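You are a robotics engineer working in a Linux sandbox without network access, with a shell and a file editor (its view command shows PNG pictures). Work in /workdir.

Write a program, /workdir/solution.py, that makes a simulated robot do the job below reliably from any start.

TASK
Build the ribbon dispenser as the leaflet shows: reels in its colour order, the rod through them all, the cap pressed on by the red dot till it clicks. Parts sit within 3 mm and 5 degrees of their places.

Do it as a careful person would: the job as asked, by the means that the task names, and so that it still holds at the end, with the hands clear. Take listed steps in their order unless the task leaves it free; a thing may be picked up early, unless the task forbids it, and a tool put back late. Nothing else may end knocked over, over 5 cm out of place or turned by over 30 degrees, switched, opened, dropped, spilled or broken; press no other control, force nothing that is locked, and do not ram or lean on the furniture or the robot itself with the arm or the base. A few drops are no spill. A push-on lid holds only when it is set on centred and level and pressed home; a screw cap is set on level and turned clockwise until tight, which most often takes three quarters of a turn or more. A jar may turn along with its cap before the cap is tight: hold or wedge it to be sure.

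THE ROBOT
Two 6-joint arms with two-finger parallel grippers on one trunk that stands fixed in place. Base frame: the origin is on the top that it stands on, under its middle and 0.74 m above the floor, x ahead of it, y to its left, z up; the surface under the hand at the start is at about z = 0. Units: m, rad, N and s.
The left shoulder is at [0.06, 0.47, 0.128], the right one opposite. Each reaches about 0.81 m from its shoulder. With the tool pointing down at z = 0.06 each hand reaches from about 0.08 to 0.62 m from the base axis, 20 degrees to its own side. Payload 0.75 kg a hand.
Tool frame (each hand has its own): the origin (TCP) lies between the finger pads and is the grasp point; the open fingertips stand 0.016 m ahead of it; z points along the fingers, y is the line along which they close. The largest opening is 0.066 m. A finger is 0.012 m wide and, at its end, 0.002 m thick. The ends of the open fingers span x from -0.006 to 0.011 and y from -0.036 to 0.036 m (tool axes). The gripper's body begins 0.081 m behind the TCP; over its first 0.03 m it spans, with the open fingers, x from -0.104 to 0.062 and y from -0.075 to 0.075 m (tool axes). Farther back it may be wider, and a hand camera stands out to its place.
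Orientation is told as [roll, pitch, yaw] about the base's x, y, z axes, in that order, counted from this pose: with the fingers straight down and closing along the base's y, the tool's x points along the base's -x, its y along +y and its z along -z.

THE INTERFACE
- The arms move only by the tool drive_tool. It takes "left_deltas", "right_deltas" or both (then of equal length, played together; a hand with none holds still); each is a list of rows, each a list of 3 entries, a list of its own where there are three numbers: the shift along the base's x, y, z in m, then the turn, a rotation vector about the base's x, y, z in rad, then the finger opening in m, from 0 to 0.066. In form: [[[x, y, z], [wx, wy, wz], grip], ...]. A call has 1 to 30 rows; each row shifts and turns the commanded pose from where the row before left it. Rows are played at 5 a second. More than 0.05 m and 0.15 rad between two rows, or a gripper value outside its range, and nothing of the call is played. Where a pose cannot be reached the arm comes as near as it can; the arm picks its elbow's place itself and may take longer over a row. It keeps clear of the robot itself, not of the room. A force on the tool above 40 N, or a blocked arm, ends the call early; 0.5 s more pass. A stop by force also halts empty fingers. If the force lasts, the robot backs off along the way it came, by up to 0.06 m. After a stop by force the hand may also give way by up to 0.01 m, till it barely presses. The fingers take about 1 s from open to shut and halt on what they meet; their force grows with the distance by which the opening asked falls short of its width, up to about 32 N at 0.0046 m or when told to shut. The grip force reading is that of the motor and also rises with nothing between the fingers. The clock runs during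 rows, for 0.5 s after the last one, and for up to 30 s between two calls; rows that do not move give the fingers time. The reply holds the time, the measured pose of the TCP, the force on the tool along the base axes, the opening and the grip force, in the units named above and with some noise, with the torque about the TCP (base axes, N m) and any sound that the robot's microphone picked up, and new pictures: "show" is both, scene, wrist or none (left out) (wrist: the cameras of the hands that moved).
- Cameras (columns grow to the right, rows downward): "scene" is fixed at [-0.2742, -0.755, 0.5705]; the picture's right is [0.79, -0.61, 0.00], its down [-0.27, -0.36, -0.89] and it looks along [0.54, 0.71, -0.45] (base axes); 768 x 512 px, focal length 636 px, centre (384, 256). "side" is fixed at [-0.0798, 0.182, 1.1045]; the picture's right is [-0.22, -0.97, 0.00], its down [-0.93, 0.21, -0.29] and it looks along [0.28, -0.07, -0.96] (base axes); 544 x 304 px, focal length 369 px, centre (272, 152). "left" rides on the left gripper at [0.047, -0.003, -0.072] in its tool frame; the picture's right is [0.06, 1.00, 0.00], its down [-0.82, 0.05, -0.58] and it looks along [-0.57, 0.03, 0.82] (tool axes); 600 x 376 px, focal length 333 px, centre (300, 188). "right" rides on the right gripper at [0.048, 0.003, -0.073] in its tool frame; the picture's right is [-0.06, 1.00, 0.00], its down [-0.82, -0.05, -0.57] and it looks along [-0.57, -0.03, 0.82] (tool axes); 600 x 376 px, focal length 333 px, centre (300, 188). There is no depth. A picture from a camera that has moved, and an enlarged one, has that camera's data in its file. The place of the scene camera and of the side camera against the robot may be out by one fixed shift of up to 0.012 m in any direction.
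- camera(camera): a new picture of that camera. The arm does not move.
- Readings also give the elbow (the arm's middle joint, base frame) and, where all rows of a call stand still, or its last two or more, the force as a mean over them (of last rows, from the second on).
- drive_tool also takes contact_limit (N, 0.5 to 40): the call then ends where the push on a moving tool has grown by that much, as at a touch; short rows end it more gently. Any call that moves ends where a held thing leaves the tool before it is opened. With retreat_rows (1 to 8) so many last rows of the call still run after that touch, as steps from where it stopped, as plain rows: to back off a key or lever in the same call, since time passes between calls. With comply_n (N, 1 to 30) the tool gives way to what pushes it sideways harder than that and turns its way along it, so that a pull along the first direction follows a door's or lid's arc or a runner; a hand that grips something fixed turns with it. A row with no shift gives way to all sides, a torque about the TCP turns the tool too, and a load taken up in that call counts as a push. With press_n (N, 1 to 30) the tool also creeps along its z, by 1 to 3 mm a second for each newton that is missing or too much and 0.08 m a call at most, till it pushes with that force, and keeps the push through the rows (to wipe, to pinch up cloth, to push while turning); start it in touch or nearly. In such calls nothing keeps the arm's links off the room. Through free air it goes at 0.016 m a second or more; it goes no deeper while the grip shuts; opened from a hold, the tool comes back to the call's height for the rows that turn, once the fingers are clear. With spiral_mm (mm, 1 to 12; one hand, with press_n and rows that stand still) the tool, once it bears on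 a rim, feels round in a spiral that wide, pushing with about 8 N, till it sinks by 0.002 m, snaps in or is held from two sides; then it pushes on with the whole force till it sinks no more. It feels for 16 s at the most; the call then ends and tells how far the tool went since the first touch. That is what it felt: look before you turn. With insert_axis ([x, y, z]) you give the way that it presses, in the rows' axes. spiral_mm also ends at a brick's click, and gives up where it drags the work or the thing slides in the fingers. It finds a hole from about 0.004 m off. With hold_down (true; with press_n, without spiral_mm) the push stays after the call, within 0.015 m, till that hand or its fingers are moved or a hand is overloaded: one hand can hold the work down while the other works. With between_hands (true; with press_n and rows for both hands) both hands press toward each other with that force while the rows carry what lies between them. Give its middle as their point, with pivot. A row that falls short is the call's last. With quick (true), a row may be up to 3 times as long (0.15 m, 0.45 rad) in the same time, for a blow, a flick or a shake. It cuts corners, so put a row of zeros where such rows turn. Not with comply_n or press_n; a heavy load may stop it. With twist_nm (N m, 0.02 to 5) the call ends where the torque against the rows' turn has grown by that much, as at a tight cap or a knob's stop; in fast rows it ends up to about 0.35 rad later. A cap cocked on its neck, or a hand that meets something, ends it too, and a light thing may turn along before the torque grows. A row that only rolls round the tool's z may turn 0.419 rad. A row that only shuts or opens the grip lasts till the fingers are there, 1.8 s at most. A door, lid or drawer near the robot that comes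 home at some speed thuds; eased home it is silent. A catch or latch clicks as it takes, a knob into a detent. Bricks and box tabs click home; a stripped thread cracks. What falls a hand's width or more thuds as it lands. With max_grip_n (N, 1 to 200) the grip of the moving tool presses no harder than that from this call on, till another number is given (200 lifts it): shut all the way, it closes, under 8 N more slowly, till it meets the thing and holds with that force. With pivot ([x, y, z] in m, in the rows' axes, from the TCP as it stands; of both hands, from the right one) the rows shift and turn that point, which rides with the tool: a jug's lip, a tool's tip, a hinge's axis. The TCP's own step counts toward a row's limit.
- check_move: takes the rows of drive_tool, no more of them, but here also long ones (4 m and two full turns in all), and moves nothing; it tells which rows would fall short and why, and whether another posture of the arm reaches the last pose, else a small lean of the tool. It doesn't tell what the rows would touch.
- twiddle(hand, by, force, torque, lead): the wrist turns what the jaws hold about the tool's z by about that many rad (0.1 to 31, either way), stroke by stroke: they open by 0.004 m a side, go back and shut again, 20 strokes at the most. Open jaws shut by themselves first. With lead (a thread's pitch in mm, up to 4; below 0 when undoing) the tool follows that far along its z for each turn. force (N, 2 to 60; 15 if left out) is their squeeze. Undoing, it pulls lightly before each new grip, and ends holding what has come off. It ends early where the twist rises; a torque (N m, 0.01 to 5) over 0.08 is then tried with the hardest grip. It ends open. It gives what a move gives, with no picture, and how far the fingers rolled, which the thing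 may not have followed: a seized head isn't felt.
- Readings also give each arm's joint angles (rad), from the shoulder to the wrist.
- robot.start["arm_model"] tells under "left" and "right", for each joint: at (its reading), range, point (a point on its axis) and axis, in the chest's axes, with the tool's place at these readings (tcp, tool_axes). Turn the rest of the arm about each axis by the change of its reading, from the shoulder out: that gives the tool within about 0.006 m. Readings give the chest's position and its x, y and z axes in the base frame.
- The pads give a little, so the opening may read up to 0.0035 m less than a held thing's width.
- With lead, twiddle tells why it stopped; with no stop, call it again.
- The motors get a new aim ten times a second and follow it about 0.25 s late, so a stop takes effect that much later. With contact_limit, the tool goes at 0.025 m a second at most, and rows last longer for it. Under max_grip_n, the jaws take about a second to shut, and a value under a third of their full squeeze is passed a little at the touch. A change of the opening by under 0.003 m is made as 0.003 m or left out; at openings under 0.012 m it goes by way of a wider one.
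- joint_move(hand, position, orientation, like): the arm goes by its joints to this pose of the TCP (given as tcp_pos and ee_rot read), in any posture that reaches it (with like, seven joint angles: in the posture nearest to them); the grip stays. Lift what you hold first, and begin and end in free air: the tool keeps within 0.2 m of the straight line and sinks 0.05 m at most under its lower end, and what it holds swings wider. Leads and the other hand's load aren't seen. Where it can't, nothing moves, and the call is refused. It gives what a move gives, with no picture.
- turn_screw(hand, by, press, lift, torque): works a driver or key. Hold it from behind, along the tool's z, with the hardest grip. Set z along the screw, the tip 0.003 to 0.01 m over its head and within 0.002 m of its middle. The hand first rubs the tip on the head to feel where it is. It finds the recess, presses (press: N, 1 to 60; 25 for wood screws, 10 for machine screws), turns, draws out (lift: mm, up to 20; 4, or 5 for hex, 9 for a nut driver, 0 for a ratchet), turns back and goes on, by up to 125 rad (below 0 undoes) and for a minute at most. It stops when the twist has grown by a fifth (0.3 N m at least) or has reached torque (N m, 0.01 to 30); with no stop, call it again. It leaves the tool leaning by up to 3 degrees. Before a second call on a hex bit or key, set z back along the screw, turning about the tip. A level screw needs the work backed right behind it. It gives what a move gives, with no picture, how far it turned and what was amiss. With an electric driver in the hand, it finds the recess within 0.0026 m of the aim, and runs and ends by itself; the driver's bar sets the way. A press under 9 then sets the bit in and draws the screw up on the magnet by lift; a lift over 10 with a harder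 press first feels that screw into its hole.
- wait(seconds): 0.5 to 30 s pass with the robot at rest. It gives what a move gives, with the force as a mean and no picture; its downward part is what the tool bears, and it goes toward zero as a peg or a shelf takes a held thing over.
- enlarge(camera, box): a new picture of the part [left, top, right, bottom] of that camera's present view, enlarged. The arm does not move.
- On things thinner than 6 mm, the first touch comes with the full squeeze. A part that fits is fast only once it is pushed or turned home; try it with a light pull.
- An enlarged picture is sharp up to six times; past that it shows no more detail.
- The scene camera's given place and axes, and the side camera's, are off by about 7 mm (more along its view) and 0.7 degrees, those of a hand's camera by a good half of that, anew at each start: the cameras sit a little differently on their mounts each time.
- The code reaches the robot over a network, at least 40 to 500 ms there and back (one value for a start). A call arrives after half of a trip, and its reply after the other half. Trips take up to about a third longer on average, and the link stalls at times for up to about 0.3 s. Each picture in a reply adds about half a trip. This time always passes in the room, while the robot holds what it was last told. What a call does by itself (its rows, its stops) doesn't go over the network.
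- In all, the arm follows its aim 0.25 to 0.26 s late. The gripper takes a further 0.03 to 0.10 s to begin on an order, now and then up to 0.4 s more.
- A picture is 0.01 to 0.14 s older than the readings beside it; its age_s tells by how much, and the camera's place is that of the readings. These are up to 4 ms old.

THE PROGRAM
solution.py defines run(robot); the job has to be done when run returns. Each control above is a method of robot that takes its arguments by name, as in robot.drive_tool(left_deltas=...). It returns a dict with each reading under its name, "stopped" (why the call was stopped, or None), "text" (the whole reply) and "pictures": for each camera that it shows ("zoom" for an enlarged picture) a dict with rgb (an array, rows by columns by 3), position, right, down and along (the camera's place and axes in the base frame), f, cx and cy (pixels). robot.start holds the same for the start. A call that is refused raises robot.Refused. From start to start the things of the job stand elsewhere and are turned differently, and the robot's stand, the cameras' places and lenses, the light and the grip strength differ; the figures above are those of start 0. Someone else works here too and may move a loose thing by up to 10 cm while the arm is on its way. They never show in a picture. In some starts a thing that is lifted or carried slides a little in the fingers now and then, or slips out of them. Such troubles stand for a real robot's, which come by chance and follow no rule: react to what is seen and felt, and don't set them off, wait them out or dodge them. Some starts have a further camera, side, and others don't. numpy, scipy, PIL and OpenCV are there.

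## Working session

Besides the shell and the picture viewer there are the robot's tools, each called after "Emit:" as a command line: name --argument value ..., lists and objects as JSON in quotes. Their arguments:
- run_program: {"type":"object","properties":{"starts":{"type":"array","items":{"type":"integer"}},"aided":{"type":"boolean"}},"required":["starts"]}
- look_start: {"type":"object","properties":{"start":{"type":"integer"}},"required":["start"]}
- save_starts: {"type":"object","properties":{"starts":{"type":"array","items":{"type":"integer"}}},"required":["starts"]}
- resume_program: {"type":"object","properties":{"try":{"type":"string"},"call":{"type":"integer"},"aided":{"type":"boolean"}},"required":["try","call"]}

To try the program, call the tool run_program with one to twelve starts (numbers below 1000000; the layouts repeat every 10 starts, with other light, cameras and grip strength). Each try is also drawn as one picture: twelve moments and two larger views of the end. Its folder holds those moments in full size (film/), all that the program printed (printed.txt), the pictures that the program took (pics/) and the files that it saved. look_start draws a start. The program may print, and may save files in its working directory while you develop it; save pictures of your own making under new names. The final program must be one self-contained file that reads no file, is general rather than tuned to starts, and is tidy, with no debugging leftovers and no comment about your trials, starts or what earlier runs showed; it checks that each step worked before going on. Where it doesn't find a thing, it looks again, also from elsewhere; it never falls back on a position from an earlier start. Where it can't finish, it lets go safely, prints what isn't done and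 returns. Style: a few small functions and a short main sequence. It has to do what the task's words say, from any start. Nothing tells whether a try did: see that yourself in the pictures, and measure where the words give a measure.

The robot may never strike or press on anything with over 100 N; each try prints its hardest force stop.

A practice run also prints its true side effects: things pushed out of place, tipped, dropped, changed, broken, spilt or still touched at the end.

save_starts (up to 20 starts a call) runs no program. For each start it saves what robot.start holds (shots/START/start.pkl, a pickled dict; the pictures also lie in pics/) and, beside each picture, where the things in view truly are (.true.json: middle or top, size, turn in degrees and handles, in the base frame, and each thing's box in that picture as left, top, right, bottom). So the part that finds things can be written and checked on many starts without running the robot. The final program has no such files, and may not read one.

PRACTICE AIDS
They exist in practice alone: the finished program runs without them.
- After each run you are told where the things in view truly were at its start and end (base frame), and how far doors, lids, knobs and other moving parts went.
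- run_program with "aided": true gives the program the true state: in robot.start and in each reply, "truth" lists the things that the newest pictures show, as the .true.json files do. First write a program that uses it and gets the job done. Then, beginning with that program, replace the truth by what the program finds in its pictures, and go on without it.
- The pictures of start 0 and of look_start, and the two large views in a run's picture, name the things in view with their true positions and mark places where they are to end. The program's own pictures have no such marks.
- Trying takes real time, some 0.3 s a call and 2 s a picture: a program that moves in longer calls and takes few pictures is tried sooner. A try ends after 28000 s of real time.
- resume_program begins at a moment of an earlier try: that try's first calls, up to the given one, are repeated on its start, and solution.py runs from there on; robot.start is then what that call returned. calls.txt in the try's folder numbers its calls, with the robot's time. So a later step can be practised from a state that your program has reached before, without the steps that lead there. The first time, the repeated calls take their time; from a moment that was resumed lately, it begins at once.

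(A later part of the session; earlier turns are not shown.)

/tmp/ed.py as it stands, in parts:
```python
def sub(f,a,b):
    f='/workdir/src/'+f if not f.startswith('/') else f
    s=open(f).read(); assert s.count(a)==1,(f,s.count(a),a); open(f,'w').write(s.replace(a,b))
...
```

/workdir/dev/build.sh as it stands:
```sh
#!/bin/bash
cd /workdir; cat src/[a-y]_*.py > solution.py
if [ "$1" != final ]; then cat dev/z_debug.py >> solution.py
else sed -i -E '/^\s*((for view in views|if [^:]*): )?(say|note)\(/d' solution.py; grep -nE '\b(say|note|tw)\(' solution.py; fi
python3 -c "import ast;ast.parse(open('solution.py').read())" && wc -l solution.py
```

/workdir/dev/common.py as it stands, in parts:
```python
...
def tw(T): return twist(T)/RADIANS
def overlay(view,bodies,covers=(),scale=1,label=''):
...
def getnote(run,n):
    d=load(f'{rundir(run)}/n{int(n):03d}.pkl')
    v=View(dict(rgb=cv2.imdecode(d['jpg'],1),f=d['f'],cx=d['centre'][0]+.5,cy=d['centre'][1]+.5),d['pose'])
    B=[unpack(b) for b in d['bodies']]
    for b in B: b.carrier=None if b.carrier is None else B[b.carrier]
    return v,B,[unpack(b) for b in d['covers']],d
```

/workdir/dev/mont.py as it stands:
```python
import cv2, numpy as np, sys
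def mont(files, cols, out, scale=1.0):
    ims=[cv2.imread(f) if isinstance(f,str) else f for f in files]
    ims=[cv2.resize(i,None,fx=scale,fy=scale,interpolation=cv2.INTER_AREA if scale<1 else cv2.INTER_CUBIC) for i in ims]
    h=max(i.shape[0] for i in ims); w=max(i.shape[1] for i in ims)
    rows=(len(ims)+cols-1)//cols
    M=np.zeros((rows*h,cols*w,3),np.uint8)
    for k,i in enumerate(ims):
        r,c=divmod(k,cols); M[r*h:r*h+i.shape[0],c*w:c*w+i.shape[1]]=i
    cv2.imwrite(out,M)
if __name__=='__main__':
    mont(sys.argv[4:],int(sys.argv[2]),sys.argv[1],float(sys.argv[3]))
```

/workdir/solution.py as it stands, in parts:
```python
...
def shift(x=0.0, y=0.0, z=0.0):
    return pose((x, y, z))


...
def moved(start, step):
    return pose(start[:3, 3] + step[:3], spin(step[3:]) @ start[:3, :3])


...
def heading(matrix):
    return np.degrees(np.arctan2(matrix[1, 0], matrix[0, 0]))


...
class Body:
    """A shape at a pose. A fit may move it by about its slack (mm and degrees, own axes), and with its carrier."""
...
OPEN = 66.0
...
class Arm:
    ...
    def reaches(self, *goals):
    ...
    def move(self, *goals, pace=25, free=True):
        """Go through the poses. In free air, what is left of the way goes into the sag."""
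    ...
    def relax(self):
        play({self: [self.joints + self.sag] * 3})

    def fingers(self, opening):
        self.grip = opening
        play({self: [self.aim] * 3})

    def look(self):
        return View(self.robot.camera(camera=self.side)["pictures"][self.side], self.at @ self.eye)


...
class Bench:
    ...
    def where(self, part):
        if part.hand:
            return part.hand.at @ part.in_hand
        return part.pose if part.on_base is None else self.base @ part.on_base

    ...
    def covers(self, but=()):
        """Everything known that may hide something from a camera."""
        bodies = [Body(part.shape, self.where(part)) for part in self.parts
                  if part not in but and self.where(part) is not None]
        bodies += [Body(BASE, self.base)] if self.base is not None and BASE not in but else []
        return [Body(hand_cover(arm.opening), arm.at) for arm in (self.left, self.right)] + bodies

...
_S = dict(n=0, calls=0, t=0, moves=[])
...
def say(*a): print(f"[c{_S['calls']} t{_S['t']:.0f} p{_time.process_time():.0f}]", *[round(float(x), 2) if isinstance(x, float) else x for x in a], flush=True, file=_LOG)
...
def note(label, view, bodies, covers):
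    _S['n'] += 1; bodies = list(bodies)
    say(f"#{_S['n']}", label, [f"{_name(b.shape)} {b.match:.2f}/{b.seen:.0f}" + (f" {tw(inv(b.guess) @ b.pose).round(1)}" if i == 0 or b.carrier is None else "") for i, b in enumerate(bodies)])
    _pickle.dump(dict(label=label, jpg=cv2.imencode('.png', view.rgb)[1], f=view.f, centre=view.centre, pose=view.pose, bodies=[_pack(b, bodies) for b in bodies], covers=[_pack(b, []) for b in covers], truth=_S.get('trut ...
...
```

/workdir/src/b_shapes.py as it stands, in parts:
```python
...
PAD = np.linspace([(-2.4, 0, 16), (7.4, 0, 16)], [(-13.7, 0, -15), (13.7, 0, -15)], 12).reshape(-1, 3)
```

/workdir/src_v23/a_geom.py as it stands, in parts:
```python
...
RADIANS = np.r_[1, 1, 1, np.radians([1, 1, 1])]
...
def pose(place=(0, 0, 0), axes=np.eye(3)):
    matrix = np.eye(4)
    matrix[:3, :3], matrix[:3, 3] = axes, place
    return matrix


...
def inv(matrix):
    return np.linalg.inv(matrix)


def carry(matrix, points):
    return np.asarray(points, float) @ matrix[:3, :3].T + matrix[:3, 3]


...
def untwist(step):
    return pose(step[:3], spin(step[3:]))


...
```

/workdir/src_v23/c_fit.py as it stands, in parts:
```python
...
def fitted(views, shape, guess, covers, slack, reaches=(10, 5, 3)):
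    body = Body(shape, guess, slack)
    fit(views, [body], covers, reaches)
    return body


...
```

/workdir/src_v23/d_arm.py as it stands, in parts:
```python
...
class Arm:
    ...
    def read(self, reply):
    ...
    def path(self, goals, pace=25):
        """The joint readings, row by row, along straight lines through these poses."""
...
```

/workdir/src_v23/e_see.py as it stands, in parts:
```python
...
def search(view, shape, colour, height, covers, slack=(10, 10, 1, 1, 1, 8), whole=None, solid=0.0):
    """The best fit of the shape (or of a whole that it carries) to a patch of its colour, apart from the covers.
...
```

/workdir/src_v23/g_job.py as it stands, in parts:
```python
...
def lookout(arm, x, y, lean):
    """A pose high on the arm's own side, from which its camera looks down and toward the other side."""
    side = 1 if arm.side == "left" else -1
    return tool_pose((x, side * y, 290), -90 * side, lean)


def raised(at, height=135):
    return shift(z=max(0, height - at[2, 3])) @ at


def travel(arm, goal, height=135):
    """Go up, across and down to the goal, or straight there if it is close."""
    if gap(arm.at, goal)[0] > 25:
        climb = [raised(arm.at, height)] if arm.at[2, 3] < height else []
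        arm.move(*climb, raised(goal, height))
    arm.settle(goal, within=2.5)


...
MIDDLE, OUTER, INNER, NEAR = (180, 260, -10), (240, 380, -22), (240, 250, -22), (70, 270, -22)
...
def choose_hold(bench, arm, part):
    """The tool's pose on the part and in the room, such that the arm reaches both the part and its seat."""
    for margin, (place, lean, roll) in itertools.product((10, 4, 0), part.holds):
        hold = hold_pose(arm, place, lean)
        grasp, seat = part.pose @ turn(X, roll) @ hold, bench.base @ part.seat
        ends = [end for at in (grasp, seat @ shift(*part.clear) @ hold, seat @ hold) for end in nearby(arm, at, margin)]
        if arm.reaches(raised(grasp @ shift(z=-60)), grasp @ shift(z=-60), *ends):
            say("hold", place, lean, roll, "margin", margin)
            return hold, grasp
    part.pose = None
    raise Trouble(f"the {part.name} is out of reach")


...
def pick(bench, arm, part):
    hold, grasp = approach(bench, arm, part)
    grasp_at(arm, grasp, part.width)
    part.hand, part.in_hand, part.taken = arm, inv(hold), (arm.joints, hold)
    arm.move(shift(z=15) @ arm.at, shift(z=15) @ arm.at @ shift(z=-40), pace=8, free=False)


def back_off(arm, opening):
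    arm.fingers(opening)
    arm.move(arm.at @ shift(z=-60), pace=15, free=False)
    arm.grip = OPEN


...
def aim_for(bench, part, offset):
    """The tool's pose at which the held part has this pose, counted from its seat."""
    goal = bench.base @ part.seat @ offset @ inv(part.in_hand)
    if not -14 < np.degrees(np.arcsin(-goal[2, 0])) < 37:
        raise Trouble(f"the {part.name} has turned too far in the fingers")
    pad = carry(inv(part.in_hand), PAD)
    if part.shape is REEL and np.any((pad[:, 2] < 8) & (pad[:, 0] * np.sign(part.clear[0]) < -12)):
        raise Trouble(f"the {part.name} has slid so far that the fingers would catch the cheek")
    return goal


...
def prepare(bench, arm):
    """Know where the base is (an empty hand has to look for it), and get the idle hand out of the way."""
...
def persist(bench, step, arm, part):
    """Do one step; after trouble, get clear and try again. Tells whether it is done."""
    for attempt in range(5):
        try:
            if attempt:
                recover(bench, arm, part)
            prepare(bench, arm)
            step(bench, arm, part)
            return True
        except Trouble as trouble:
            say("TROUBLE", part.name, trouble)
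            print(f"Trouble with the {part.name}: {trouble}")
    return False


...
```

```bash
cd /workdir && for s in 111 112 115; do echo == $s; grep -nE "TROUBLE|(line up|entered) (red|blue) reel" runs/033_start$s/log.txt | cut -c1-200 | head -24; done; grep -h "entered red reel" runs/0{29,30,31,32,33}_start*/log.txt | cut -c1-170 | head -60
```

```text
== 111
95:[c119 t244 p30] line up blue reel [-3.  0. 22.] [ 0.46  0.37 -1.23  0.52 -0.06  0.39] in hand [   5.18   -0.15   -1.73    0.12 -159.87    1.88]
100:[c128 t259 p30] line up blue reel [ 0.  0. 11.] [ 1.22  0.4   5.16  0.2  -0.35  0.24] in hand [   5.36   -0.2    -1.98   -0.18 -159.94    2.19]
101:[c133 t269 p30] TROUBLE blue reel the left hand met something
126:[c217 t451 p61] TROUBLE blue reel the blue reel is not where it was seen
136:[c246 t500 p64] TROUBLE blue reel the base is not where it was
157:[c285 t588 p78] line up blue reel [-3.  0. 22.] [ 1.45 -1.68 -0.01 -0.94  0.7  -0.54] in hand [   2.95   -0.13    2.77   -1.07 -164.61   -2.53]
162:[c292 t599 p78] line up blue reel [ 0.  0. 11.] [ 1.06 -0.35  0.26 -0.85 -0.03  0.05] in hand [   2.96   -0.12    2.76   -1.19 -164.57   -3.57]
168:[c294 t602 p80] entered blue reel [-0.58  0.09  1.05 -0.23 -0.79  0.5 ] in hand [   2.98   -0.12    2.74   -1.24 -164.54   -3.79]
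247:[c390 t789 p108] TROUBLE yellow reel the yellow reel is not found
254:[c410 t824 p109] TROUBLE yellow reel the yellow reel is not found
261:[c430 t858 p109] TROUBLE yellow reel the yellow reel is not found
268:[c450 t893 p110] TROUBLE yellow reel the yellow reel is not found
275:[c471 t929 p110] TROUBLE yellow reel the yellow reel is not found
== 112
101:[c140 t261 p26] line up blue reel [-3.  0. 22.] [-3.01 -0.37 -0.1  -0.23 -0.46  0.48] in hand [   0.97   -0.      2.49    0.18 -159.96   -0.04]
106:[c143 t265 p26] line up blue reel [-3.  0. 22.] [ 1.64 -0.02  1.4   0.04  0.26  0.07] in hand [   0.98   -0.01    2.48    0.19 -159.93   -0.03]
111:[c146 t269 p26] line up blue reel [ 0.  0. 11.] [-0.61  0.05 -0.44  0.12 -0.15  0.15] in hand [   0.97   -0.      2.49    0.21 -159.94    0.19]
117:[c148 t272 p28] entered blue reel [-0.23  0.59 -0.05  0.26 -0.23  0.32] in hand [   1.01    0.01    2.47    0.11 -159.88    0.23]
200:[c245 t437 p33] line up red reel [ 3.  0. 22.] [ 0.06  0.7  -0.39 -0.41 -0.4  -0.11] in hand [   0.96   -0.01    2.66    0.46 -159.95    0.42]
205:[c247 t439 p33] line up red reel [ 0.  0. 11.] [-0.08 -0.58 -0.42 -0.11  0.18  0.16] in hand [   0.92   -0.02    2.69    0.4  -159.91    0.24]
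211:[c249 t442 p34] entered red reel [ 0.39 -1.56  1.85  0.02 -0.31 -0.13] in hand [   0.82   -0.05    2.75    0.21 -160.04    0.02]
468:[c463 t873 p166] TROUBLE guide bar the guide bar is not in its place
481:[c486 t920 p175] TROUBLE guide bar the guide bar is not found
494:[c507 t962 p185] TROUBLE guide bar the guide bar is not found
507:[c528 t1004 p194] TROUBLE guide bar the guide bar is not found
520:[c549 t1047 p203] TROUBLE guide bar the guide bar is not found
== 115
93:[c106 t230 p31] line up blue reel [-3.  0. 22.] [-0.66 -1.46  0.23 -0.18  0.24 -0.08] in hand [   0.55   -0.01    1.83   -0.45 -159.96   -1.14]
98:[c114 t243 p31] line up blue reel [ 0.  0. 11.] [-1.04 -0.13 -0.5  -0.25 -0.56  0.35] in hand [   0.57   -0.01    1.81   -0.49 -159.94   -1.17]
104:[c116 t246 p31] entered blue reel [-0.75 -0.82  1.17 -0.03  0.18 -0.03] in hand [   0.59    0.02    1.82   -0.62 -159.85   -0.94]
179:[c189 t385 p40] line up red reel [ 3.  0. 22.] [ 0.71 -0.66 -0.8   0.04 -0.81  0.36] in hand [   0.69   -0.01    1.94   -0.2  -160.01   -0.75]
184:[c191 t387 p42] line up red reel [ 0.  0. 11.] [-0.29 -0.18 -0.59 -0.09  1.03 -0.14] in hand [   0.54   -0.03    1.99   -0.16 -158.95   -0.75]
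190:[c193 t392 p42] entered red reel [-0.24 -0.34  1.13  0.22 -0.87  0.19] in hand [   0.17   -0.03    2.31   -0.3  -160.11   -0.68]
350:[c317 t646 p104] TROUBLE cap a move was cut short: out of reach
352:[c319 t648 p104] TROUBLE cap a move was cut short: out of reach
354:[c321 t651 p104] TROUBLE cap a move was cut short: out of reach
356:[c323 t653 p104] TROUBLE cap a move was cut short: out of reach
358:[c325 t656 p104] TROUBLE cap a move was cut short: out of reach
[c203 t434 p19] entered red reel [ 0.62 -0.02  1.41 -0.14 -0.11  0.28] in hand [   1.87   -0.02    2.5     0.31 -159.76    0.61]
[c240 t442 p47] entered red reel [ 0.35 -0.33  0.35  0.14 -0.35  0.08] in hand [   1.07   -0.01    2.73    0.16 -165.17    0.44]
[c219 t404 p68] entered red reel [ 2.3   0.68  1.76  0.22 -0.91 -0.  ] in hand [   0.69    0.01    3.85    0.13 -160.63    1.97]
[c219 t432 p31] entered red reel [ 0.96  0.1   0.92 -0.15 -0.18  0.16] in hand [   2.38   -0.14    4.      0.07 -159.67   -0.39]
[c216 t400 p51] entered red reel [ 1.7  -0.39  1.53 -0.12 -0.62 -0.22] in hand [   1.79   -0.04    2.72    0.65 -165.21    0.3 ]
[c205 t397 p76] entered red reel [ 2.04 -0.18  1.07  0.16 -1.04  0.02] in hand [   1.44   -0.01    2.88   -0.09 -160.59    1.63]
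[c237 t452 p87] entered red reel [ 1.21  0.19  3.15 -0.03 -0.53 -0.21] in hand [   2.97   -0.12    1.08    0.11 -157.97   -0.21]
[c218 t391 p47] entered red reel [-0.29 -0.61  0.54 -0.07 -0.17  0.07] in hand [   0.9    -0.      3.29    0.29 -160.29   -0.82]
[c249 t442 p34] entered red reel [ 0.39 -1.56  1.85  0.02 -0.31 -0.13] in hand [   0.82   -0.05    2.75    0.21 -160.04    0.02]
[c193 t392 p42] entered red reel [-0.24 -0.34  1.13  0.22 -0.87  0.19] in hand [   0.17   -0.03    2.31   -0.3  -160.11   -0.68]
[c255 t436 p38] entered red reel [ 1.21 -0.86  0.66 -0.67 -0.48  0.25] in hand [   1.51   -0.1     3.39    0.23 -160.19   -0.34]
[c196 t353 p46] entered red reel [ 0.95  0.21  0.99  0.32 -0.32 -0.  ] in hand [   1.39    0.01    2.81    0.25 -160.4     1.03]
[c200 t361 p50] entered red reel [ 2.26  0.46  2.13  0.31 -0.49 -0.23] in hand [   0.43   -0.02    2.45    0.58 -160.51   -2.23]
[c224 t434 p47] entered red reel [ 1.66 -0.6   0.2  -0.19 -0.31 -0.09] in hand [   0.29    0.04    3.59    0.67 -160.4    -1.15]
[c222 t438 p49] entered red reel [ 0.61 -0.42  1.74 -0.24 -0.3  -0.2 ] in hand [   0.5     0.01    2.88   -0.01 -160.26   -0.88]grep: runs/030_start*/log.txt: No such file or directory
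```

```bash
cd /workdir && cat > /tmp/p.py <<'E'
import sys,re,glob; sys.path.insert(0,'dev')
from common import *
for f in sorted(glob.glob('runs/03[1-4]_start*/log.txt')):
    for name,sg in (('red',1),('blue',-1)):
        m=[]
        for l in open(f):
            if f'line up {name} reel' in l or f'entered {name} reel' in l:
                v=np.array(l.split('in hand [')[1].split(']')[0].split(),float)
                pad=carry(inv(untwist(v*RADIANS)),PAD)
                m.append((pad[pad[:,2]<4,0]*sg).min())
        if m: print(f[5:17],name,round(min(m),1),end=' | ')
    print()
E
python3 /tmp/p.py
```

```text
033_start104 red -9.6 | 033_start104 blue -7.3 | 
033_start106 red -10.9 | 033_start106 blue -4.3 | 
033_start108 red -11.6 | 033_start108 blue -8.2 | 
033_start110 red -12.3 | 033_start110 blue -8.0 | 
033_start111 blue -13.5 | 
033_start112 red -12.2 | 033_start112 blue -7.9 | 
033_start115 red -13.7 | 033_start115 blue -7.7 | 
033_start117 red -11.7 | 033_start117 blue -8.1 | 
033_start118 red -11.6 | 033_start118 blue -9.0 | 
033_start119 red -12.4 | 033_start119 blue -7.9 | 
033_start128 red -12.9 | 033_start128 blue -8.0 | 
033_start213 red -12.5 | 033_start213 blue -7.3 | 
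034_start111 red -7.2 | 034_start111 blue -11.0 | 
034_start112 red -8.6 | 034_start112 blue -4.0 | 
034_start115 red -9.3 | 034_start115 blue -5.6 | 
034_start122 red -8.9 | 034_start122 blue -4.3 | 
034_start123 red -8.8 | 034_start123 blue -4.8 | 
034_start124 red -8.2 | 034_start124 blue -4.9 | 

034_start128 red -9.0 | 034_start128 blue -5.6 | 
034_start138 red -9.0 | 034_start138 blue -5.2 | 
034_start213 red -9.6 | 034_start213 blue -5.8 | 
```

```bash
cd /workdir && grep -l "left the tool" runs/*/log.txt runs/*/printed.txt runs/*/calls.txt 2>/dev/null | head -20; sed -n 28,34p runs/034_start127/calls.txt | cut -c1-250; ls runs | wc -l; python3 - <<'E'
exec(open('/tmp/ed.py').read())
sub('g_job.py',"(pad[:, 2] < 8)","(pad[:, 2] < 4)")
E
cat dev/slips.py | head -40
```

```text
runs/018_start26/log.txt
runs/034_start127/log.txt
runs/018_start26/printed.txt
runs/034_start127/printed.txt
28 53.4 s drive_tool
29 55.0 s drive_tool
30 57.8 s drive_tool
31 60.3 s wait
32 60.4 s camera
33 60.5 s camera
34 61.7 s drive_tool
113
from common import *
import re
S={}
for run in sorted(glob.glob('/workdir/runs/01[6-9]_*')+glob.glob('/workdir/runs/0[2-9]*_*')):
    if not os.path.exists(run+'/log.txt'): continue
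    hold=None
    for l in open(run+'/log.txt'):
        m=re.search(r'\] hold \((.*?)\) (\S+)',l)
        if m: hold=(eval(m[1]),float(m[2]))
        m=re.search(r'(?:line up|entered) (?:\w+ )?(cheek|reel|rod|cap|bar).*in hand \[(.*)\]',l)
        if m and hold:
            T=untwist(np.array(m[2].split(),float)*RADIANS); H=inv(T)
            if m[1]=='rod' and H[0,3]<0: continue
            lean=np.degrees(np.arcsin(-H[2,0])); d=H[:3,3]-hold[0]
            S.setdefault(m[1],{}).setdefault(run[-11:],[]).append((lean-hold[1],d[0],d[2]))
for k,v in S.items():
    A=np.array([np.array(x)[np.abs(x).argmax(0),[0,1,2]] for x in v.values()]); names=list(v)
    print(k,len(A))
    for j,n in enumerate(('lean','x','z')): print('   ',n,np.sort(A[:,j])[:5].round(1),np.sort(A[:,j])[-6:].round(1), names[np.abs(A[:,j]).argmax()])
```

```bash
cd /workdir && grep -n -B8 -A8 "left the tool" runs/018_start26/log.txt | cut -c1-220; grep -c . runs/*/printed.txt | awk -F: '$2>1' | wc -l; cat runs/*/printed.txt | grep Trouble | sed 's/Trouble with the //' | cut -c1-110 | sort | uniq -c | sort -rn | head -40
```

```text
431-[c515 t854 p65] #147 measure cap [-0.7  0.1 -0.6 -0.1  0.5  0.2] ['CAP 0.95/80 [-0.7  0.1 -0.6 -0.1  0.5  0.2]']
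432-[c515 t854 p65] placed cap True [-0.75  0.11 -0.6  -0.12  0.47  0.16]
433-[c520 t868 p68] #148 rest ['BOARD 0.89/247 [ 0.3  0.1  0.6 -0.  -0.1 -0. ]']
434-[c520 t868 p68] #149 guide bar ['BAR 0.96/125 [-0.4 -1.3 -0.1 -2.1 -0.   0.2]']
435-[c521 t868 p68] hold (0, 0, 12.5) 5 0 margin 10
436-[c524 t877 p69] #150 pick guide bar [-0.8  1.5 -2.   0.1  0.5 -0.2] z 23.6 ['BAR 0.89/124 [-0.8  1.5 -2.   0.1  0.5 -0.2]']
437-[c525 t877 p69] hold (0, 0, 12.5) 5 0 margin 10
438-[c529 t886 p69] grip 17.2 [-0.74  0.14 -0.64  0.12 -0.08 -0.24]
439:[c530 t890 p69]   << drive_tool {'stopped': 'stopped in row 11 (right hand): the held thing left the tool; the commanded pose is now the measured one', 'stopped in row 11 (right hand)': 'the held thing left the tool;
440:[c530 t890 p69] TROUBLE guide bar a move was cut short: stopped in row 11 (right hand): the held thing left the tool; the commanded pose is now the measured one
441-[c537 t903 p72] #151 rest ['BOARD 0.83/230 [ 0.8  0.3  1.4 -0.4 -0.3  0.2]']
442-[c537 t903 p72] #152 guide bar ['BAR 0.16/88 [-2.7  0.3 -0.   0.  -0.  -0. ]']
443-[c540 t911 p74] #153 rest ['BOARD 0.80/250 [-0.  -0.1 -0.1 -0.2  0.1  0. ]']
444-[c540 t911 p74] #154 guide bar []
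445-[c543 t918 p77] #155 rest ['BOARD 0.79/257 [ 0.  -0.   0.2 -0.4 -0.   0. ]']
446-[c543 t918 p77] #156 guide bar []
447-[c547 t928 p80] #157 rest ['BOARD 0.89/242 [-0.   0.2  0.1  2.   0.1  0.2]']
448-[c547 t928 p80] #158 guide bar ['BAR 0.13/119 [-2.9 -1.9  0.   0.1 -0.  -0.8]']
74
     15 guide bar: the guide bar is out of reach
     11 guide bar: the base is not found
     10 cheek: the base is not found
      9 yellow reel: the yellow reel is not found
      8 guide bar: the guide bar is not found
      7 cap: the fingers did not get hold
      6 red reel: the red reel is not in its place
      6 guide bar: the base is not where it was
      6 cap: a move was cut short: out of reach
      5 rod: the rod is stuck
      5 rod: the rod is not where it was left
      5 guide bar: the guide bar does not go in
      5 cheek: the cheek is out of reach
      5 cheek: the cheek is not seen in the fingers
      4 cheek: the cheek is not found
      3 red reel: the red reel has slid so far that the fingers would catch the cheek
      3 guide bar: the guide bar has turned too far in the fingers
      3 cap: a move was cut short: stopped in row 2 (left hand): the force on the tool passed its limit at 40 N (the r
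      2 guide bar: the guide bar was gripped askew, and now lies where the hand can stand upright
      2 cap: the cap did not click
      2 cap: the base is not where it was
      2 cap: the base is not found
      2 cap: a move was cut short: stopped in row 2 (right hand): the force on the tool passed its limit at 40 N (the 
      1 yellow reel: the yellow reel is not in its place
      1 guide bar: the guide bar is not where it was seen
      1 guide bar: the guide bar is not in its place
      1 guide bar: a move was cut short: stopped in row 11 (right hand): the held thing left the tool; the commanded p
      1 cheek: the base is not where it was
      1 cheek: a move was cut short: stopped in row 10 (right hand): the held thing left the tool; the commanded pose 
      1 cap: the cap is not in its place
      1 cap: a move was cut short: stopped in row 3 (right hand): the force on the tool passed its limit at 66 N (the 
      1 blue reel: the left hand met something
      1 blue reel: the blue reel is not where it was seen
      1 blue reel: the blue reel is not in its place
      1 blue reel: the base is not where it was
      1 <run_path>.Trouble: the right arm does not reach far enough
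      1     raise Trouble(f"the {self.side} arm does not reach far enough")
```

```bash
cd /workdir && python3 - <<'E'
exec(open('/tmp/ed.py').read())
sub('g_job.py',"    arm.move(shift(z=15) @ arm.at, shift(z=15) @ arm.at @ shift(z=-40), pace=8, free=False)\n","    arm.move(shift(z=55) @ arm.at, pace=8, free=False)\n")
sub('g_job.py',"if arm.reaches(raised(grasp @ shift(z=-60)), grasp @ shift(z=-60), *ends):","if arm.reaches(raised(grasp @ shift(z=-60)), grasp @ shift(z=-60), grasp, raised(grasp), *ends):")
E
cat > dev/t_drop.py <<'E'

def _drops(robot):
    bench = Bench(robot); L, R = bench.left, bench.right
    rng = np.random.default_rng(int(abs(robot.start['left_tcp_pos'][0]) * 1e4) + int(abs(robot.start['right_tcp_pos'][0]) * 1e4))
    out = []
    for arm, parts in ((R, [*bench.cheeks, bench.cap, bench.bar]), (L, [*bench.reels[::-1][:3], bench.rod])):
        prepare(bench, arm)
        for part in parts:
            try:
                pick(bench, arm, part)
                off = rng.normal(size=6) * [3, 3, 3, 2, 2, 2]
                arm.move(moved(arm.at, off * RADIANS), free=False)
                last = bench.where(part)
                arm.fingers(min(OPEN, part.width + 5)); part.hand = None
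                robot.wait(seconds=2); arm.fingers(OPEN)
                rest = part.pose
                part.pose = shift(z=rest[2, 3] - last[2, 3]) @ last
                hold, grasp = choose_hold(bench, arm, part)
                travel(arm, grasp @ shift(z=-60))
                view = arm.look()
                note(f"dropped {part.name} {off.round(0)}", view, [Body(part.shape, part.pose)], bench.covers(but=[part]))
                T = _S['truth']; T = T['things'] if isinstance(T, dict) else T
                key = {'cheek': 'cheek', 'rod': 'reel rod', 'cap': 'rod cap', 'guide bar': 'guide bar'}.get(part.name, part.name.split()[0] + ' satin')
                say('DROPPED', part.name, 'rest', rest[:3, 3].round(), round(heading(rest)), [(t['centre'], t['yaw'], t['tilt']) for t in T if key in t['name']])
                travel(arm, lookout(arm, *(NEAR if part in (bench.rod, bench.cap) else OUTER)))
                note(f"far {part.name}", arm.look(), [Body(part.shape, part.pose)], bench.covers(but=[part]))
            except Trouble as t:
                say('TROUBLE', part.name, t); part.hand = None
                with suppress(Trouble): arm.relax(); back_off(arm, OPEN)
_run = _drops
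E
dev/build.sh && cat dev/t_drop.py >> solution.py
```

```text
1403 solution.py
```

Emit:
run_program --starts '[0,1,2,3,4,5]' --aided true

```text
start 0: the program ran to its end; ended at 405 s after 226 calls; force stops 0; side effects: rd cap on the floor; picture: runs/035_start0/film.png
truly, at the start (base frame, m): dispenser base middle [0.202, 0.037, 0.018], turned -94.0 degrees; dispenser cheek middle [0.211, -0.124, 0.043], turned -104.0 degrees; dispenser cheek middle [0.196, -0.182, 0.043], turned -104.0 degrees; red satin reel middle [0.249, 0.284, 0.038], turned -61.0 degrees; yellow satin reel middle [0.19, 0.389, 0.038], turned -61.0 degrees; green satin reel middle [0.278, 0.232, 0.038], turned -61.0 degrees; blue satin reel middle [0.219, 0.336, 0.038], turned -61.0 degrees; guide bar middle [0.171, -0.279, 0.024], turned -104.0 degrees; reel rod middle [0.029, 0.167, 0.024], turned 10.0 degrees; red rod cap middle [-0.001, -0.175, 0.02], turned 123.0 degrees; orange overlock cone middle [0.53, 0.505, 0.051], turned -90.0 degrees; teal overlock cone middle [0.55, 0.58, 0.051], turned -90.0 degrees; reel cradle middle [0.234, 0.31, 0.008], turned -61.0 degrees; parts board middle [0.188, -0.216, 0.009], turned -104.0 degrees
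truly, at the end (base frame, m): dispenser base middle [0.202, 0.037, 0.018], turned -94.0 degrees; dispenser cheek middle [0.212, -0.124, 0.043], turned -104.0 degrees; dispenser cheek middle [0.197, -0.182, 0.043], turned -105.0 degrees; red satin reel middle [0.248, 0.284, 0.038], turned -61.0 degrees; yellow satin reel middle [0.186, 0.399, 0.04], turned -40.0 degrees; green satin reel middle [0.284, 0.223, 0.039], turned -49.0 degrees; blue satin reel middle [0.226, 0.323, 0.038], turned -61.0 degrees; guide bar middle [0.174, -0.277, 0.024], turned -105.0 degrees; reel rod middle [0.027, 0.165, 0.026], turned -164.0 degrees; red rod cap middle [-0.423, -1.345, -0.729], turned 178.0 degrees; rod rest middle [0.03, 0.163, 0.012], turned -80.0 degrees; reel cradle middle [0.233, 0.31, 0.008], turned -61.0 degrees; parts board middle [0.187, -0.216, 0.009], turned -104.0 degrees

start 1: the program ran to its end; ended at 369 s after 218 calls; force stops 0; side effects: none; picture: runs/035_start1/film.png
truly, at the start (base frame, m): dispenser base middle [0.183, -0.087, 0.018], turned -89.0 degrees; dispenser cheek middle [0.308, -0.195, 0.043], turned -88.0 degrees; dispenser cheek middle [0.31, -0.255, 0.043], turned -88.0 degrees; red satin reel middle [0.168, 0.205, 0.038], turned -99.0 degrees; yellow satin reel middle [0.186, 0.323, 0.038], turned -99.0 degrees; green satin reel middle [0.159, 0.146, 0.038], turned -99.0 degrees; blue satin reel middle [0.177, 0.264, 0.038], turned -99.0 degrees; guide bar middle [0.313, -0.355, 0.024], turned -88.0 degrees; reel rod middle [0.022, 0.214, 0.024], turned 8.0 degrees; red rod cap middle [0.024, -0.224, 0.02], turned 115.0 degrees; leaflet middle [0.417, 0.077, 0.133], turned -93.0 degrees; parts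 board middle [0.311, -0.29, 0.009], turned -88.0 degrees; reel cradle middle [0.173, 0.235, 0.008], turned -99.0 degrees; rod rest middle [0.024, 0.21, 0.012], turned -82.0 degrees; orange overlock cone middle [0.53, 0.405, 0.051], turned -90.0 degrees; cap rest middle [0.024, -0.224, 0.006], turned -65.0 degrees
truly, at the end (base frame, m): dispenser base middle [0.183, -0.087, 0.018], turned -89.0 degrees; dispenser cheek middle [0.309, -0.227, 0.024], turned -42.0 degrees; dispenser cheek middle [0.248, -0.286, 0.016], turned 2.0 degrees; red satin reel middle [0.166, 0.205, 0.038], turned -98.0 degrees; yellow satin reel middle [0.181, 0.302, 0.039], turned -102.0 degrees; green satin reel middle [0.156, 0.136, 0.038], turned -98.0 degrees; blue satin reel middle [0.173, 0.256, 0.039], turned -91.0 degrees; guide bar middle [0.318, -0.352, 0.024], turned -88.0 degrees; reel rod middle [0.022, 0.214, 0.024], turned 7.0 degrees; red rod cap middle [0.066, -0.296, 0.011], turned 92.0 degrees; rod rest middle [0.023, 0.21, 0.012], turned -82.0 degrees; reel cradle middle [0.171, 0.235, 0.008], turned -98.0 degrees; parts board middle [0.311, -0.29, 0.009], turned -88.0 degrees; cap rest middle [0.023, -0.223, 0.006], turned -65.0 degrees; leaflet middle [0.417, 0.077, 0.133], turned -93.0 degrees

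start 2: the program ran to its end; ended at 440 s after 245 calls; force stops 0; side effects: rd cap on the floor; picture: runs/035_start2/film.png
truly, at the start (base frame, m): dispenser base middle [0.149, -0.046, 0.018], turned -107.0 degrees; dispenser cheek middle [0.223, -0.265, 0.043], turned -88.0 degrees; dispenser cheek middle [0.225, -0.325, 0.043], turned -88.0 degrees; red satin reel middle [0.32, 0.104, 0.038], turned -77.0 degrees; yellow satin reel middle [0.292, 0.221, 0.038], turned -77.0 degrees; green satin reel middle [0.333, 0.046, 0.038], turned -77.0 degrees; blue satin reel middle [0.306, 0.163, 0.038], turned -77.0 degrees; guide bar middle [0.228, -0.425, 0.024], turned -88.0 degrees; reel rod middle [0.11, 0.257, 0.024], turned -25.0 degrees; red rod cap middle [-0.008, -0.265, 0.02], turned 120.0 degrees; leaflet middle [0.491, -0.124, 0.133], turned -92.0 degrees; reel cradle middle [0.313, 0.133, 0.008], turned -77.0 degrees; orange overlock cone middle [0.53, 0.405, 0.051], turned -90.0 degrees; rod rest middle [0.109, 0.253, 0.012], turned -115.0 degrees; parts board middle [0.226, -0.36, 0.009], turned -88.0 degrees; teal overlock cone middle [0.55, 0.48, 0.051], turned -90.0 degrees
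truly, at the end (base frame, m): dispenser base middle [0.149, -0.046, 0.018], turned -107.0 degrees; dispenser cheek middle [0.224, -0.29, 0.031], turned -88.0 degrees; dispenser cheek middle [0.225, -0.334, 0.042], turned -88.0 degrees; red satin reel middle [0.318, 0.104, 0.038], turned -77.0 degrees; yellow satin reel middle [0.292, 0.216, 0.038], turned -77.0 degrees; green satin reel middle [0.335, 0.032, 0.038], turned -77.0 degrees; blue satin reel middle [0.307, 0.15, 0.038], turned -77.0 degrees; guide bar middle [0.223, -0.43, 0.024], turned -94.0 degrees; reel rod middle [0.109, 0.254, 0.024], turned 155.0 degrees; red rod cap middle [-0.119, -0.763, -0.729], turned 97.0 degrees; rod rest middle [0.109, 0.253, 0.012], turned -115.0 degrees; parts board middle [0.226, -0.36, 0.009], turned -88.0 degrees; reel cradle middle [0.311, 0.133, 0.008], turned -77.0 degrees; cap rest middle [-0.01, -0.267, 0.006], turned -59.0 degrees; leaflet middle [0.491, -0.124, 0.133], turned -92.0 degrees

start 3: the program ran to its end; ended at 427 s after 214 calls; force stops 0; side effects: none; picture: runs/035_start3/film.png
truly, at the start (base frame, m): dispenser base middle [0.176, -0.06, 0.018], turned -63.0 degrees; dispenser cheek middle [0.262, -0.234, 0.043], turned -106.0 degrees; dispenser cheek middle [0.245, -0.292, 0.043], turned -106.0 degrees; red satin reel middle [0.162, 0.17, 0.038], turned -104.0 degrees; yellow satin reel middle [0.191, 0.287, 0.038], turned -104.0 degrees; green satin reel middle [0.147, 0.112, 0.038], turned -104.0 degrees; blue satin reel middle [0.176, 0.228, 0.038], turned -104.0 degrees; guide bar middle [0.217, -0.388, 0.024], turned -106.0 degrees; reel rod middle [0.003, 0.222, 0.024], turned -32.0 degrees; red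 rod cap middle [0.1, -0.238, 0.02], turned 82.0 degrees; leaflet middle [0.427, -0.042, 0.133], turned -92.0 degrees; reel cradle middle [0.169, 0.199, 0.008], turned -104.0 degrees; orange overlock cone middle [0.53, 0.405, 0.051], turned -90.0 degrees; cap rest middle [0.1, -0.238, 0.006], turned -98.0 degrees; parts board middle [0.236, -0.325, 0.009], turned -106.0 degrees; teal overlock cone middle [0.55, 0.48, 0.051], turned -90.0 degrees
truly, at the end (base frame, m): dispenser base middle [0.176, -0.06, 0.018], turned -63.0 degrees; dispenser cheek middle [0.252, -0.261, 0.03], turned -106.0 degrees; dispenser cheek middle [0.239, -0.318, 0.039], turned -106.0 degrees; red satin reel middle [0.161, 0.171, 0.038], turned -104.0 degrees; yellow satin reel middle [0.187, 0.274, 0.038], turned -104.0 degrees; green satin reel middle [0.142, 0.097, 0.038], turned -104.0 degrees; blue satin reel middle [0.172, 0.216, 0.038], turned -104.0 degrees; guide bar middle [0.217, -0.389, 0.024], turned -106.0 degrees; reel rod middle [0.022, 0.254, 0.027], turned -18.0 degrees; red rod cap middle [0.015, -0.281, 0.011], turned 127.0 degrees; rod rest middle [-0.002, 0.219, 0.012], turned -120.0 degrees; reel cradle middle [0.168, 0.2, 0.008], turned -104.0 degrees; parts board middle [0.235, -0.325, 0.009], turned -106.0 degrees; cap rest middle [0.098, -0.237, 0.006], turned -98.0 degrees

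start 4: the program ran to its end; ended at 425 s after 210 calls; force stops 0; side effects: none; picture: runs/035_start4/film.png
truly, at the start (base frame, m): dispenser base middle [0.173, -0.049, 0.018], turned -73.0 degrees; dispenser cheek middle [0.267, -0.218, 0.043], turned -98.0 degrees; dispenser cheek middle [0.258, -0.277, 0.043], turned -98.0 degrees; red satin reel middle [0.178, 0.183, 0.038], turned -75.0 degrees; yellow satin reel middle [0.147, 0.3, 0.038], turned -75.0 degrees; green satin reel middle [0.193, 0.125, 0.038], turned -75.0 degrees; blue satin reel middle [0.162, 0.241, 0.038], turned -75.0 degrees; guide bar middle [0.244, -0.376, 0.024], turned -98.0 degrees; reel rod middle [0.028, 0.206, 0.024], turned 24.0 degrees; red rod cap middle [0.075, -0.286, 0.02], turned 73.0 degrees; parts board middle [0.253, -0.312, 0.009], turned -98.0 degrees; orange overlock cone middle [0.53, 0.455, 0.051], turned -90.0 degrees; reel cradle middle [0.17, 0.212, 0.008], turned -75.0 degrees; teal overlock cone middle [0.55, 0.53, 0.051], turned -90.0 degrees; cap rest middle [0.075, -0.286, 0.006], turned -107.0 degrees
truly, at the end (base frame, m): dispenser base middle [0.173, -0.049, 0.018], turned -73.0 degrees; dispenser cheek middle [0.268, -0.209, 0.043], turned -98.0 degrees; dispenser cheek middle [0.262, -0.252, 0.03], turned -98.0 degrees; red satin reel middle [0.176, 0.183, 0.038], turned -76.0 degrees; yellow satin reel middle [0.149, 0.288, 0.038], turned -75.0 degrees; green satin reel middle [0.186, 0.145, 0.04], turned -76.0 degrees; blue satin reel middle [0.164, 0.231, 0.038], turned -75.0 degrees; guide bar middle [0.241, -0.377, 0.024], turned -97.0 degrees; reel rod middle [0.035, 0.206, 0.026], turned 30.0 degrees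; red rod cap middle [-0.013, -0.058, 0.011], turned 121.0 degrees; rod rest middle [0.029, 0.201, 0.012], turned -66.0 degrees; reel cradle middle [0.169, 0.212, 0.008], turned -75.0 degrees; parts board middle [0.253, -0.312, 0.009], turned -98.0 degrees; cap rest middle [0.076, -0.287, 0.006], turned -106.0 degrees

start 5: the program ran to its end; ended at 426 s after 230 calls; force stops 0; side effects: rd cap on the floor; picture: runs/035_start5/film.png
truly, at the start (base frame, m): dispenser base middle [0.202, -0.045, 0.018], turned -58.0 degrees; dispenser cheek middle [0.326, -0.224, 0.043], turned -118.0 degrees; dispenser cheek middle [0.298, -0.277, 0.043], turned -118.0 degrees; red satin reel middle [0.223, 0.182, 0.038], turned -76.0 degrees; yellow satin reel middle [0.194, 0.298, 0.038], turned -76.0 degrees; green satin reel middle [0.238, 0.124, 0.038], turned -76.0 degrees; blue satin reel middle [0.208, 0.24, 0.038], turned -76.0 degrees; guide bar middle [0.251, -0.365, 0.024], turned -118.0 degrees; reel rod middle [0.024, 0.224, 0.024], turned -23.0 degrees; red rod cap middle [0.015, -0.286, 0.02], turned 94.0 degrees; leaflet middle [0.464, 0.063, 0.133], turned -95.0 degrees; reel cradle middle [0.216, 0.211, 0.008], turned -76.0 degrees; orange overlock cone middle [0.53, 0.405, 0.051], turned -90.0 degrees; parts board middle [0.281, -0.307, 0.009], turned -118.0 degrees; teal overlock cone middle [0.55, 0.48, 0.051], turned -90.0 degrees; rod rest middle [0.023, 0.22, 0.012], turned -113.0 degrees
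truly, at the end (base frame, m): dispenser base middle [0.202, -0.045, 0.018], turned -58.0 degrees; dispenser cheek middle [0.327, -0.223, 0.043], turned -118.0 degrees; dispenser cheek middle [0.297, -0.277, 0.043], turned -118.0 degrees; red satin reel middle [0.222, 0.182, 0.038], turned -76.0 degrees; yellow satin reel middle [0.197, 0.282, 0.038], turned -76.0 degrees; green satin reel middle [0.239, 0.114, 0.038], turned -76.0 degrees; blue satin reel middle [0.21, 0.228, 0.038], turned -76.0 degrees; guide bar middle [0.257, -0.364, 0.024], turned -121.0 degrees; reel rod middle [0.027, 0.228, 0.024], turned -23.0 degrees; red rod cap middle [-0.449, -0.621, -0.727], turned -104.0 degrees; rod rest middle [0.023, 0.219, 0.012], turned -114.0 degrees; reel cradle middle [0.215, 0.211, 0.008], turned -76.0 degrees; parts board middle [0.281, -0.307, 0.009], turned -118.0 degrees; cap rest middle [0.017, -0.286, 0.006], turned -87.0 degrees
```

```bash
cd /workdir && grep -hE "DROPPED|TROUBLE" runs/035_start*/log.txt | sed 's/\[c[0-9]* t[0-9]* p[0-9]*\]//' | cut -c1-200; cat dev/show.py; grep -n "dropped" runs/035_start1/log.txt | cut -c1-120
```

```text
 DROPPED cheek rest [ 217. -126.   49.] -107 [([0.212, -0.124, 0.043], -104.0, 0), ([0.196, -0.182, 0.043], -104.0, 0)]
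 DROPPED cheek rest [ 200. -184.   51.] -106 [([0.212, -0.124, 0.043], -104.0, 0), ([0.197, -0.182, 0.043], -105.0, 0)]
 DROPPED cap rest [   1. -173.   22.] -59 [([-0.423, -1.345, -0.729], 178.0, 90)]
 DROPPED guide bar rest [ 172. -280.   25.] -106 [([0.174, -0.277, 0.024], -105.0, 0)]
 DROPPED blue reel rest [223. 334.  39.] -62 [([0.226, 0.323, 0.038], -61.0, 65)]
 DROPPED green reel rest [281. 229.  38.] -62 [([0.284, 0.223, 0.039], -49.0, 19)]
 DROPPED yellow reel rest [194. 386.  40.] -62 [([0.186, 0.399, 0.04], -40.0, 14)]
 DROPPED rod rest [ 20. 250.  24.] -80 [([0.027, 0.165, 0.026], -164.0, 88)]
 DROPPED cheek rest [ 301. -257.   49.] -89 [([0.308, -0.195, 0.043], -88.0, 0), ([0.248, -0.287, 0.016], 2.0, 93)]
 DROPPED cheek rest [ 300. -198.   49.] -89 [([0.309, -0.227, 0.024], -32.0, 90), ([0.248, -0.286, 0.016], 2.0, 93)]
 DROPPED cap rest [  18. -228.   21.] -65 [([0.066, -0.296, 0.011], 92.0, 90)]
 DROPPED guide bar rest [ 303. -358.   25.] -89 [([0.318, -0.352, 0.024], -88.0, 0)]
 DROPPED blue reel rest [168. 261.  41.] -98 [([0.173, 0.256, 0.039], -91.0, 23)]
 DROPPED green reel rest [149. 143.  39.] -98 [([0.157, 0.136, 0.038], -98.0, 48)]
 DROPPED yellow reel rest [175. 321.  41.] -98 [([0.181, 0.302, 0.039], -102.0, 58)]
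 DROPPED rod rest [  1. 294.  24.] -82 [([0.022, 0.214, 0.024], 7.0, 90)]
 DROPPED cheek rest [ 224. -260.   50.] -89 [([0.224, -0.291, 0.031], -89.0, 73), ([0.225, -0.334, 0.043], -88.0, 19)]
 TROUBLE cheek the cheek is not found
 DROPPED cap rest [ -13. -260.   23.] -61 [([-0.119, -0.763, -0.729], 97.0, 90)]
 DROPPED guide bar rest [ 228. -421.   22.] -89 [([0.223, -0.43, 0.024], -94.0, 0)]
 DROPPED blue reel rest [295. 167.  38.] -77 [([0.308, 0.15, 0.038], -77.0, 16)]
 DROPPED green reel rest [324.  50.  39.] -76 [([0.335, 0.032, 0.038], -77.0, 10)]
 DROPPED yellow reel rest [280. 224.  37.] -77 [([0.292, 0.216, 0.038], -77.0, 5)]
 DROPPED rod rest [134. 335.  21.] -114 [([0.109, 0.254, 0.024], 155.0, 90)]
 DROPPED cheek rest [ 247. -289.   50.] -106 [([0.262, -0.234, 0.043], -106.0, 0), ([0.252, -0.287, 0.053], -107.0, 0)]
 DROPPED cheek rest [ 264. -232.   49.] -107 [([0.252, -0.261, 0.03], -106.0, 77), ([0.239, -0.318, 0.039], -106.0, 60)]
 DROPPED cap rest [ 103. -238.   19.] -98 [([0.015, -0.281, 0.011], 127.0, 90)]
 TROUBLE guide bar the guide bar is not found
 DROPPED blue reel rest [182. 226.  39.] -104 [([0.173, 0.216, 0.038], -104.0, 61)]
 DROPPED green reel rest [152. 110.  39.] -104 [([0.142, 0.097, 0.038], -104.0, 32)]
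 DROPPED yellow reel rest [196. 284.  39.] -104 [([0.187, 0.274, 0.038], -104.0, 16)]
 DROPPED rod rest [ 53. 290.  24.] -122 [([0.022, 0.254, 0.027], -18.0, 81)]
 DROPPED cheek rest [ 251. -272.   50.] -97 [([0.268, -0.209, 0.043], -98.0, 18), ([0.262, -0.252, 0.03], -98.0, 74)]
 TROUBLE cheek the cheek is not found
 DROPPED cap rest [  68. -284.   22.] -106 [([-0.013, -0.058, 0.011], 121.0, 90)]
 DROPPED guide bar rest [ 239. -371.   24.] -97 [([0.241, -0.377, 0.024], -97.0, 0)]
 DROPPED blue reel rest [161. 239.  39.] -76 [([0.165, 0.231, 0.038], -76.0, 38)]
 DROPPED green reel rest [190. 123.  39.] -76 [([0.186, 0.145, 0.04], -76.0, 49)]
 DROPPED yellow reel rest [146. 297.  39.] -76 [([0.149, 0.288, 0.038], -75.0, 18)]
 DROPPED rod rest [ -6. 280.  23.] -66 [([0.035, 0.206, 0.026], 30.0, 88)]
 DROPPED cheek rest [ 293. -270.   50.] -117 [([0.326, -0.224, 0.043], -118.0, 0), ([0.297, -0.277, 0.043], -118.0, 0)]
 DROPPED cheek rest [ 321. -217.   49.] -117 [([0.327, -0.223, 0.043], -118.0, 0), ([0.297, -0.277, 0.043], -118.0, 0)]
 DROPPED cap rest [  12. -285.   21.] -85 [([-0.449, -0.621, -0.727], -104.0, 180)]
 DROPPED guide bar rest [ 248. -358.   24.] -117 [([0.257, -0.364, 0.024], -121.0, 0)]
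 DROPPED blue reel rest [203. 239.  39.] -76 [([0.211, 0.229, 0.038], -77.0, 28)]
 DROPPED green reel rest [233. 123.  39.] -75 [([0.24, 0.114, 0.038], -76.0, 18)]
 DROPPED yellow reel rest [188. 297.  39.] -76 [([0.197, 0.282, 0.038], -76.0, 17)]
 DROPPED rod rest [ 52. 299.  23.] -113 [([0.027, 0.228, 0.024], -23.0, 90)]
"""show.py run cols scale n n n-n ...   (suffix r: raw picture)"""
from common import *
run,cols,scale=sys.argv[1],int(sys.argv[2]),float(sys.argv[3]); ims=[]
for a in sys.argv[4:]:
    r=run
    if ':' in a: r,a=a.split(':')
    raw=a.endswith('r'); a=a.rstrip('r'); lo,hi=(a.split('-')*2)[:2]
    for n in range(int(lo),int(hi)+1):
        if not os.path.exists(f'{rundir(r)}/n{n:03d}.pkl'): continue
        v,B,C,d=getnote(r,n); ims.append(overlay(v,[] if raw else B,C,max(scale,1),f"{r if r!=run else ''} {n} {d['label']} "+' '.join(f'{b.match:.2f}' for b in B)))
mont(ims,cols,'/workdir/dev/m1.png',min(scale,1))
14:[c34 t62 p6] #8 dropped cheek [ 0. -2. -3.  3.  4.  2.] ['CHEEK 0.00/0 [0. 0. 0. 0. 0. 0.]']
21:[c58 t101 p7] #11 dropped cheek [-2.  2.  3.  3.  1.  1.] ['CHEEK 0.00/0 [ 0. -0. -0. -0.  0.  0.]']
29:[c85 t148 p11] #15 dropped cap [-4.  2. -1. -4. -2. -1.] ['CAP 0.00/0 [-0.  0.  0. -0.  0. -0.]']
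38:[c112 t194 p14] #20 dropped guide bar [ 0.  3. -4. -0.  2.  2.] ['BAR 0.00/0 [ 0.  0. -0.  0.  0.  0.]']
56:[c146 t255 p21] #31 dropped blue reel [ 5. -2.  3.  1.  2.  2.] ['REEL 0.00/0 [ 0.  0.  0. -0. -0.  0.]']
63:[c167 t288 p22] #34 dropped green reel [-1. -3.  2.  4.  3. -1.] ['REEL 0.00/0 [ 0.  0.  0.  0.  0. -0.]']
72:[c190 t323 p23] #37 dropped yellow reel [-2. -3.  3.  1.  0. -1.] ['REEL 0.00/0 [ 0. -0. -0.  0. -0.  0.]']
82:[c215 t364 p25] #43 dropped rod [-1. -0.  2. -0.  0. -0.] ['ROD 0.00/0 [-0. -0.  0.  0. -0.  0.]']
```

```bash
cd /workdir && cat > dev/t_roam.py <<'E'
from common import *
import time,re
def roam(view, body, covers):
    middle, random = pose(body.shape.dots[:, :3].mean(axis=0)), np.random.default_rng(0)
    for spread in (1, 1, 0.5, 0.25):
        steps = random.normal(size=(50, 6)) * spread * RADIANS * [12, 12, 5, 0, 10, 12]
        body = max(body, *(fitted([view], body.shape, body.pose @ middle @ untwist(step) @ inv(middle), covers, (6, 6, 5, 2, 8, 8), (16, 10, 5, 3)) for step in steps), key=merit)
    return body
items=[]
for run in sorted(glob.glob('/workdir/runs/035_start*')):
    for l in open(run+'/log.txt'):
        m=re.search(r'#(\d+) dropped (.*?) \[',l)
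        if m and sys.argv[1] in m[2]: items.append((run,int(m[1])))
if sys.argv[1]=='cheek': items+=[('034_start127',9),('034_start127',11),('034_start127',24)]
ims=[]
for run,n in items[:int(sys.argv[2]) if len(sys.argv)>2 else 99]:
    v,B,C,d=getnote(run,n); t=time.time()
    C=[c for c in C if not (c.name=='CHEEK' and 0)]
    b0=fitted([v],B[0].shape,B[0].pose,C,(5,5,3,1,1,4))
    b=roam(v,b0,C)
    print(run[-8:],n,f'{b0.match:.2f}/{b0.seen:.0f} -> {b.match:.2f}/{b.seen:.0f}',tw(inv(B[0].pose)@b.pose).round(1),'z',b.pose[2,3].round(1),round(time.time()-t,1))
    ims.append(overlay(v,[b],C,1,f'{run[-3:]} {n} {b.match:.2f}'))
mont(ims,4,f'/workdir/dev/{sys.argv[3] if len(sys.argv)>3 else "m1"}.png',0.8)
E
cd dev; (python3 t_roam.py cheek 99 m1 > /tmp/a.txt &  python3 t_roam.py rod 99 m2 > /tmp/b.txt; wait); cat /tmp/a.txt /tmp/b.txt
```

```text
5_start0 8 0.74/179 -> 0.79/181 [ 1.   4.5  0.2  3.   0.6 -1. ] z 49.0 3.3
5_start0 11 0.87/180 -> 0.87/180 [ 2.9  1.3 -0.5  0.4  2.2 -0.3] z 50.5 3.4
5_start1 8 0.35/181 -> 0.99/77 [-58.5  -0.5  -2.9   3.4  -2.5  -1.8] z 50.3 3.3
5_start1 11 0.33/169 -> 0.71/91 [26.3 -3.2 15.1  0.6 39.2 -0.2] z 62.8 3.1
5_start2 8 0.15/184 -> 0.74/89 [16.7 -1.7  6.3  0.3 39.7 -1.8] z 57.1 2.9
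5_start3 8 0.36/202 -> 0.91/201 [-1.7 -0.8 10.5  0.3 -2.4  0.2] z 60.9 3.4
5_start3 11 0.19/181 -> 0.45/193 [ 2.  -3.8 15.8  2.1  6.5 -8.9] z 65.2 3.4
5_start4 8 0.34/174 -> 0.81/158 [-31.4  -0.5 -15.9  -0.8 -73.2  -3.2] z 33.3 3.5
5_start5 8 0.51/176 -> 0.85/182 [ 0.7 -6.6 -0.6  1.1 -2.5  3.3] z 49.7 3.4
5_start5 11 0.76/171 -> 0.88/173 [-2.1 -6.  -0.5 -0.5  2.7  0.8] z 49.0 3.4
start127 9 0.60/179 -> 0.84/190 [ -3.5  -0.6   1.7  -0.  -12.3   1.4] z 49.9 3.3
start127 11 0.68/183 -> 0.88/185 [ 0.7 -0.2 -1.1 -2.2 -9.7  3.9] z 50.3 3.4
start127 24 0.60/186 -> 0.94/172 [ -2.4   0.2   1.9  -0.5 -13.6  -3. ] z 50.3 3.2
5_start0 43 0.58/120 -> 1.00/127 [3.  4.  6.2 0.  0.1 0.3] z 30.1 5.2
5_start1 43 1.00/122 -> 1.00/123 [-0.7  1.8  2.6 -0.   0.5 -0.2] z 26.7 5.0
5_start2 50 0.95/123 -> 0.98/124 [ 3.  -0.9 -5.8  0.2 -0.8 -1.7] z 15.2 5.1
5_start3 50 0.60/120 -> 0.97/123 [  4.  -10.8 -11.7  -0.   -2.6   9.8] z 12.2 5.3
5_start4 47 0.72/130 -> 0.97/126 [-5.  -7.2  4.7  0.   1.4  6. ] z 27.5 5.3
5_start5 44 0.37/126 -> 1.00/124 [-24.   -2.  -14.1  -0.1  -7.8  -2.1] z 8.6 5.0
```

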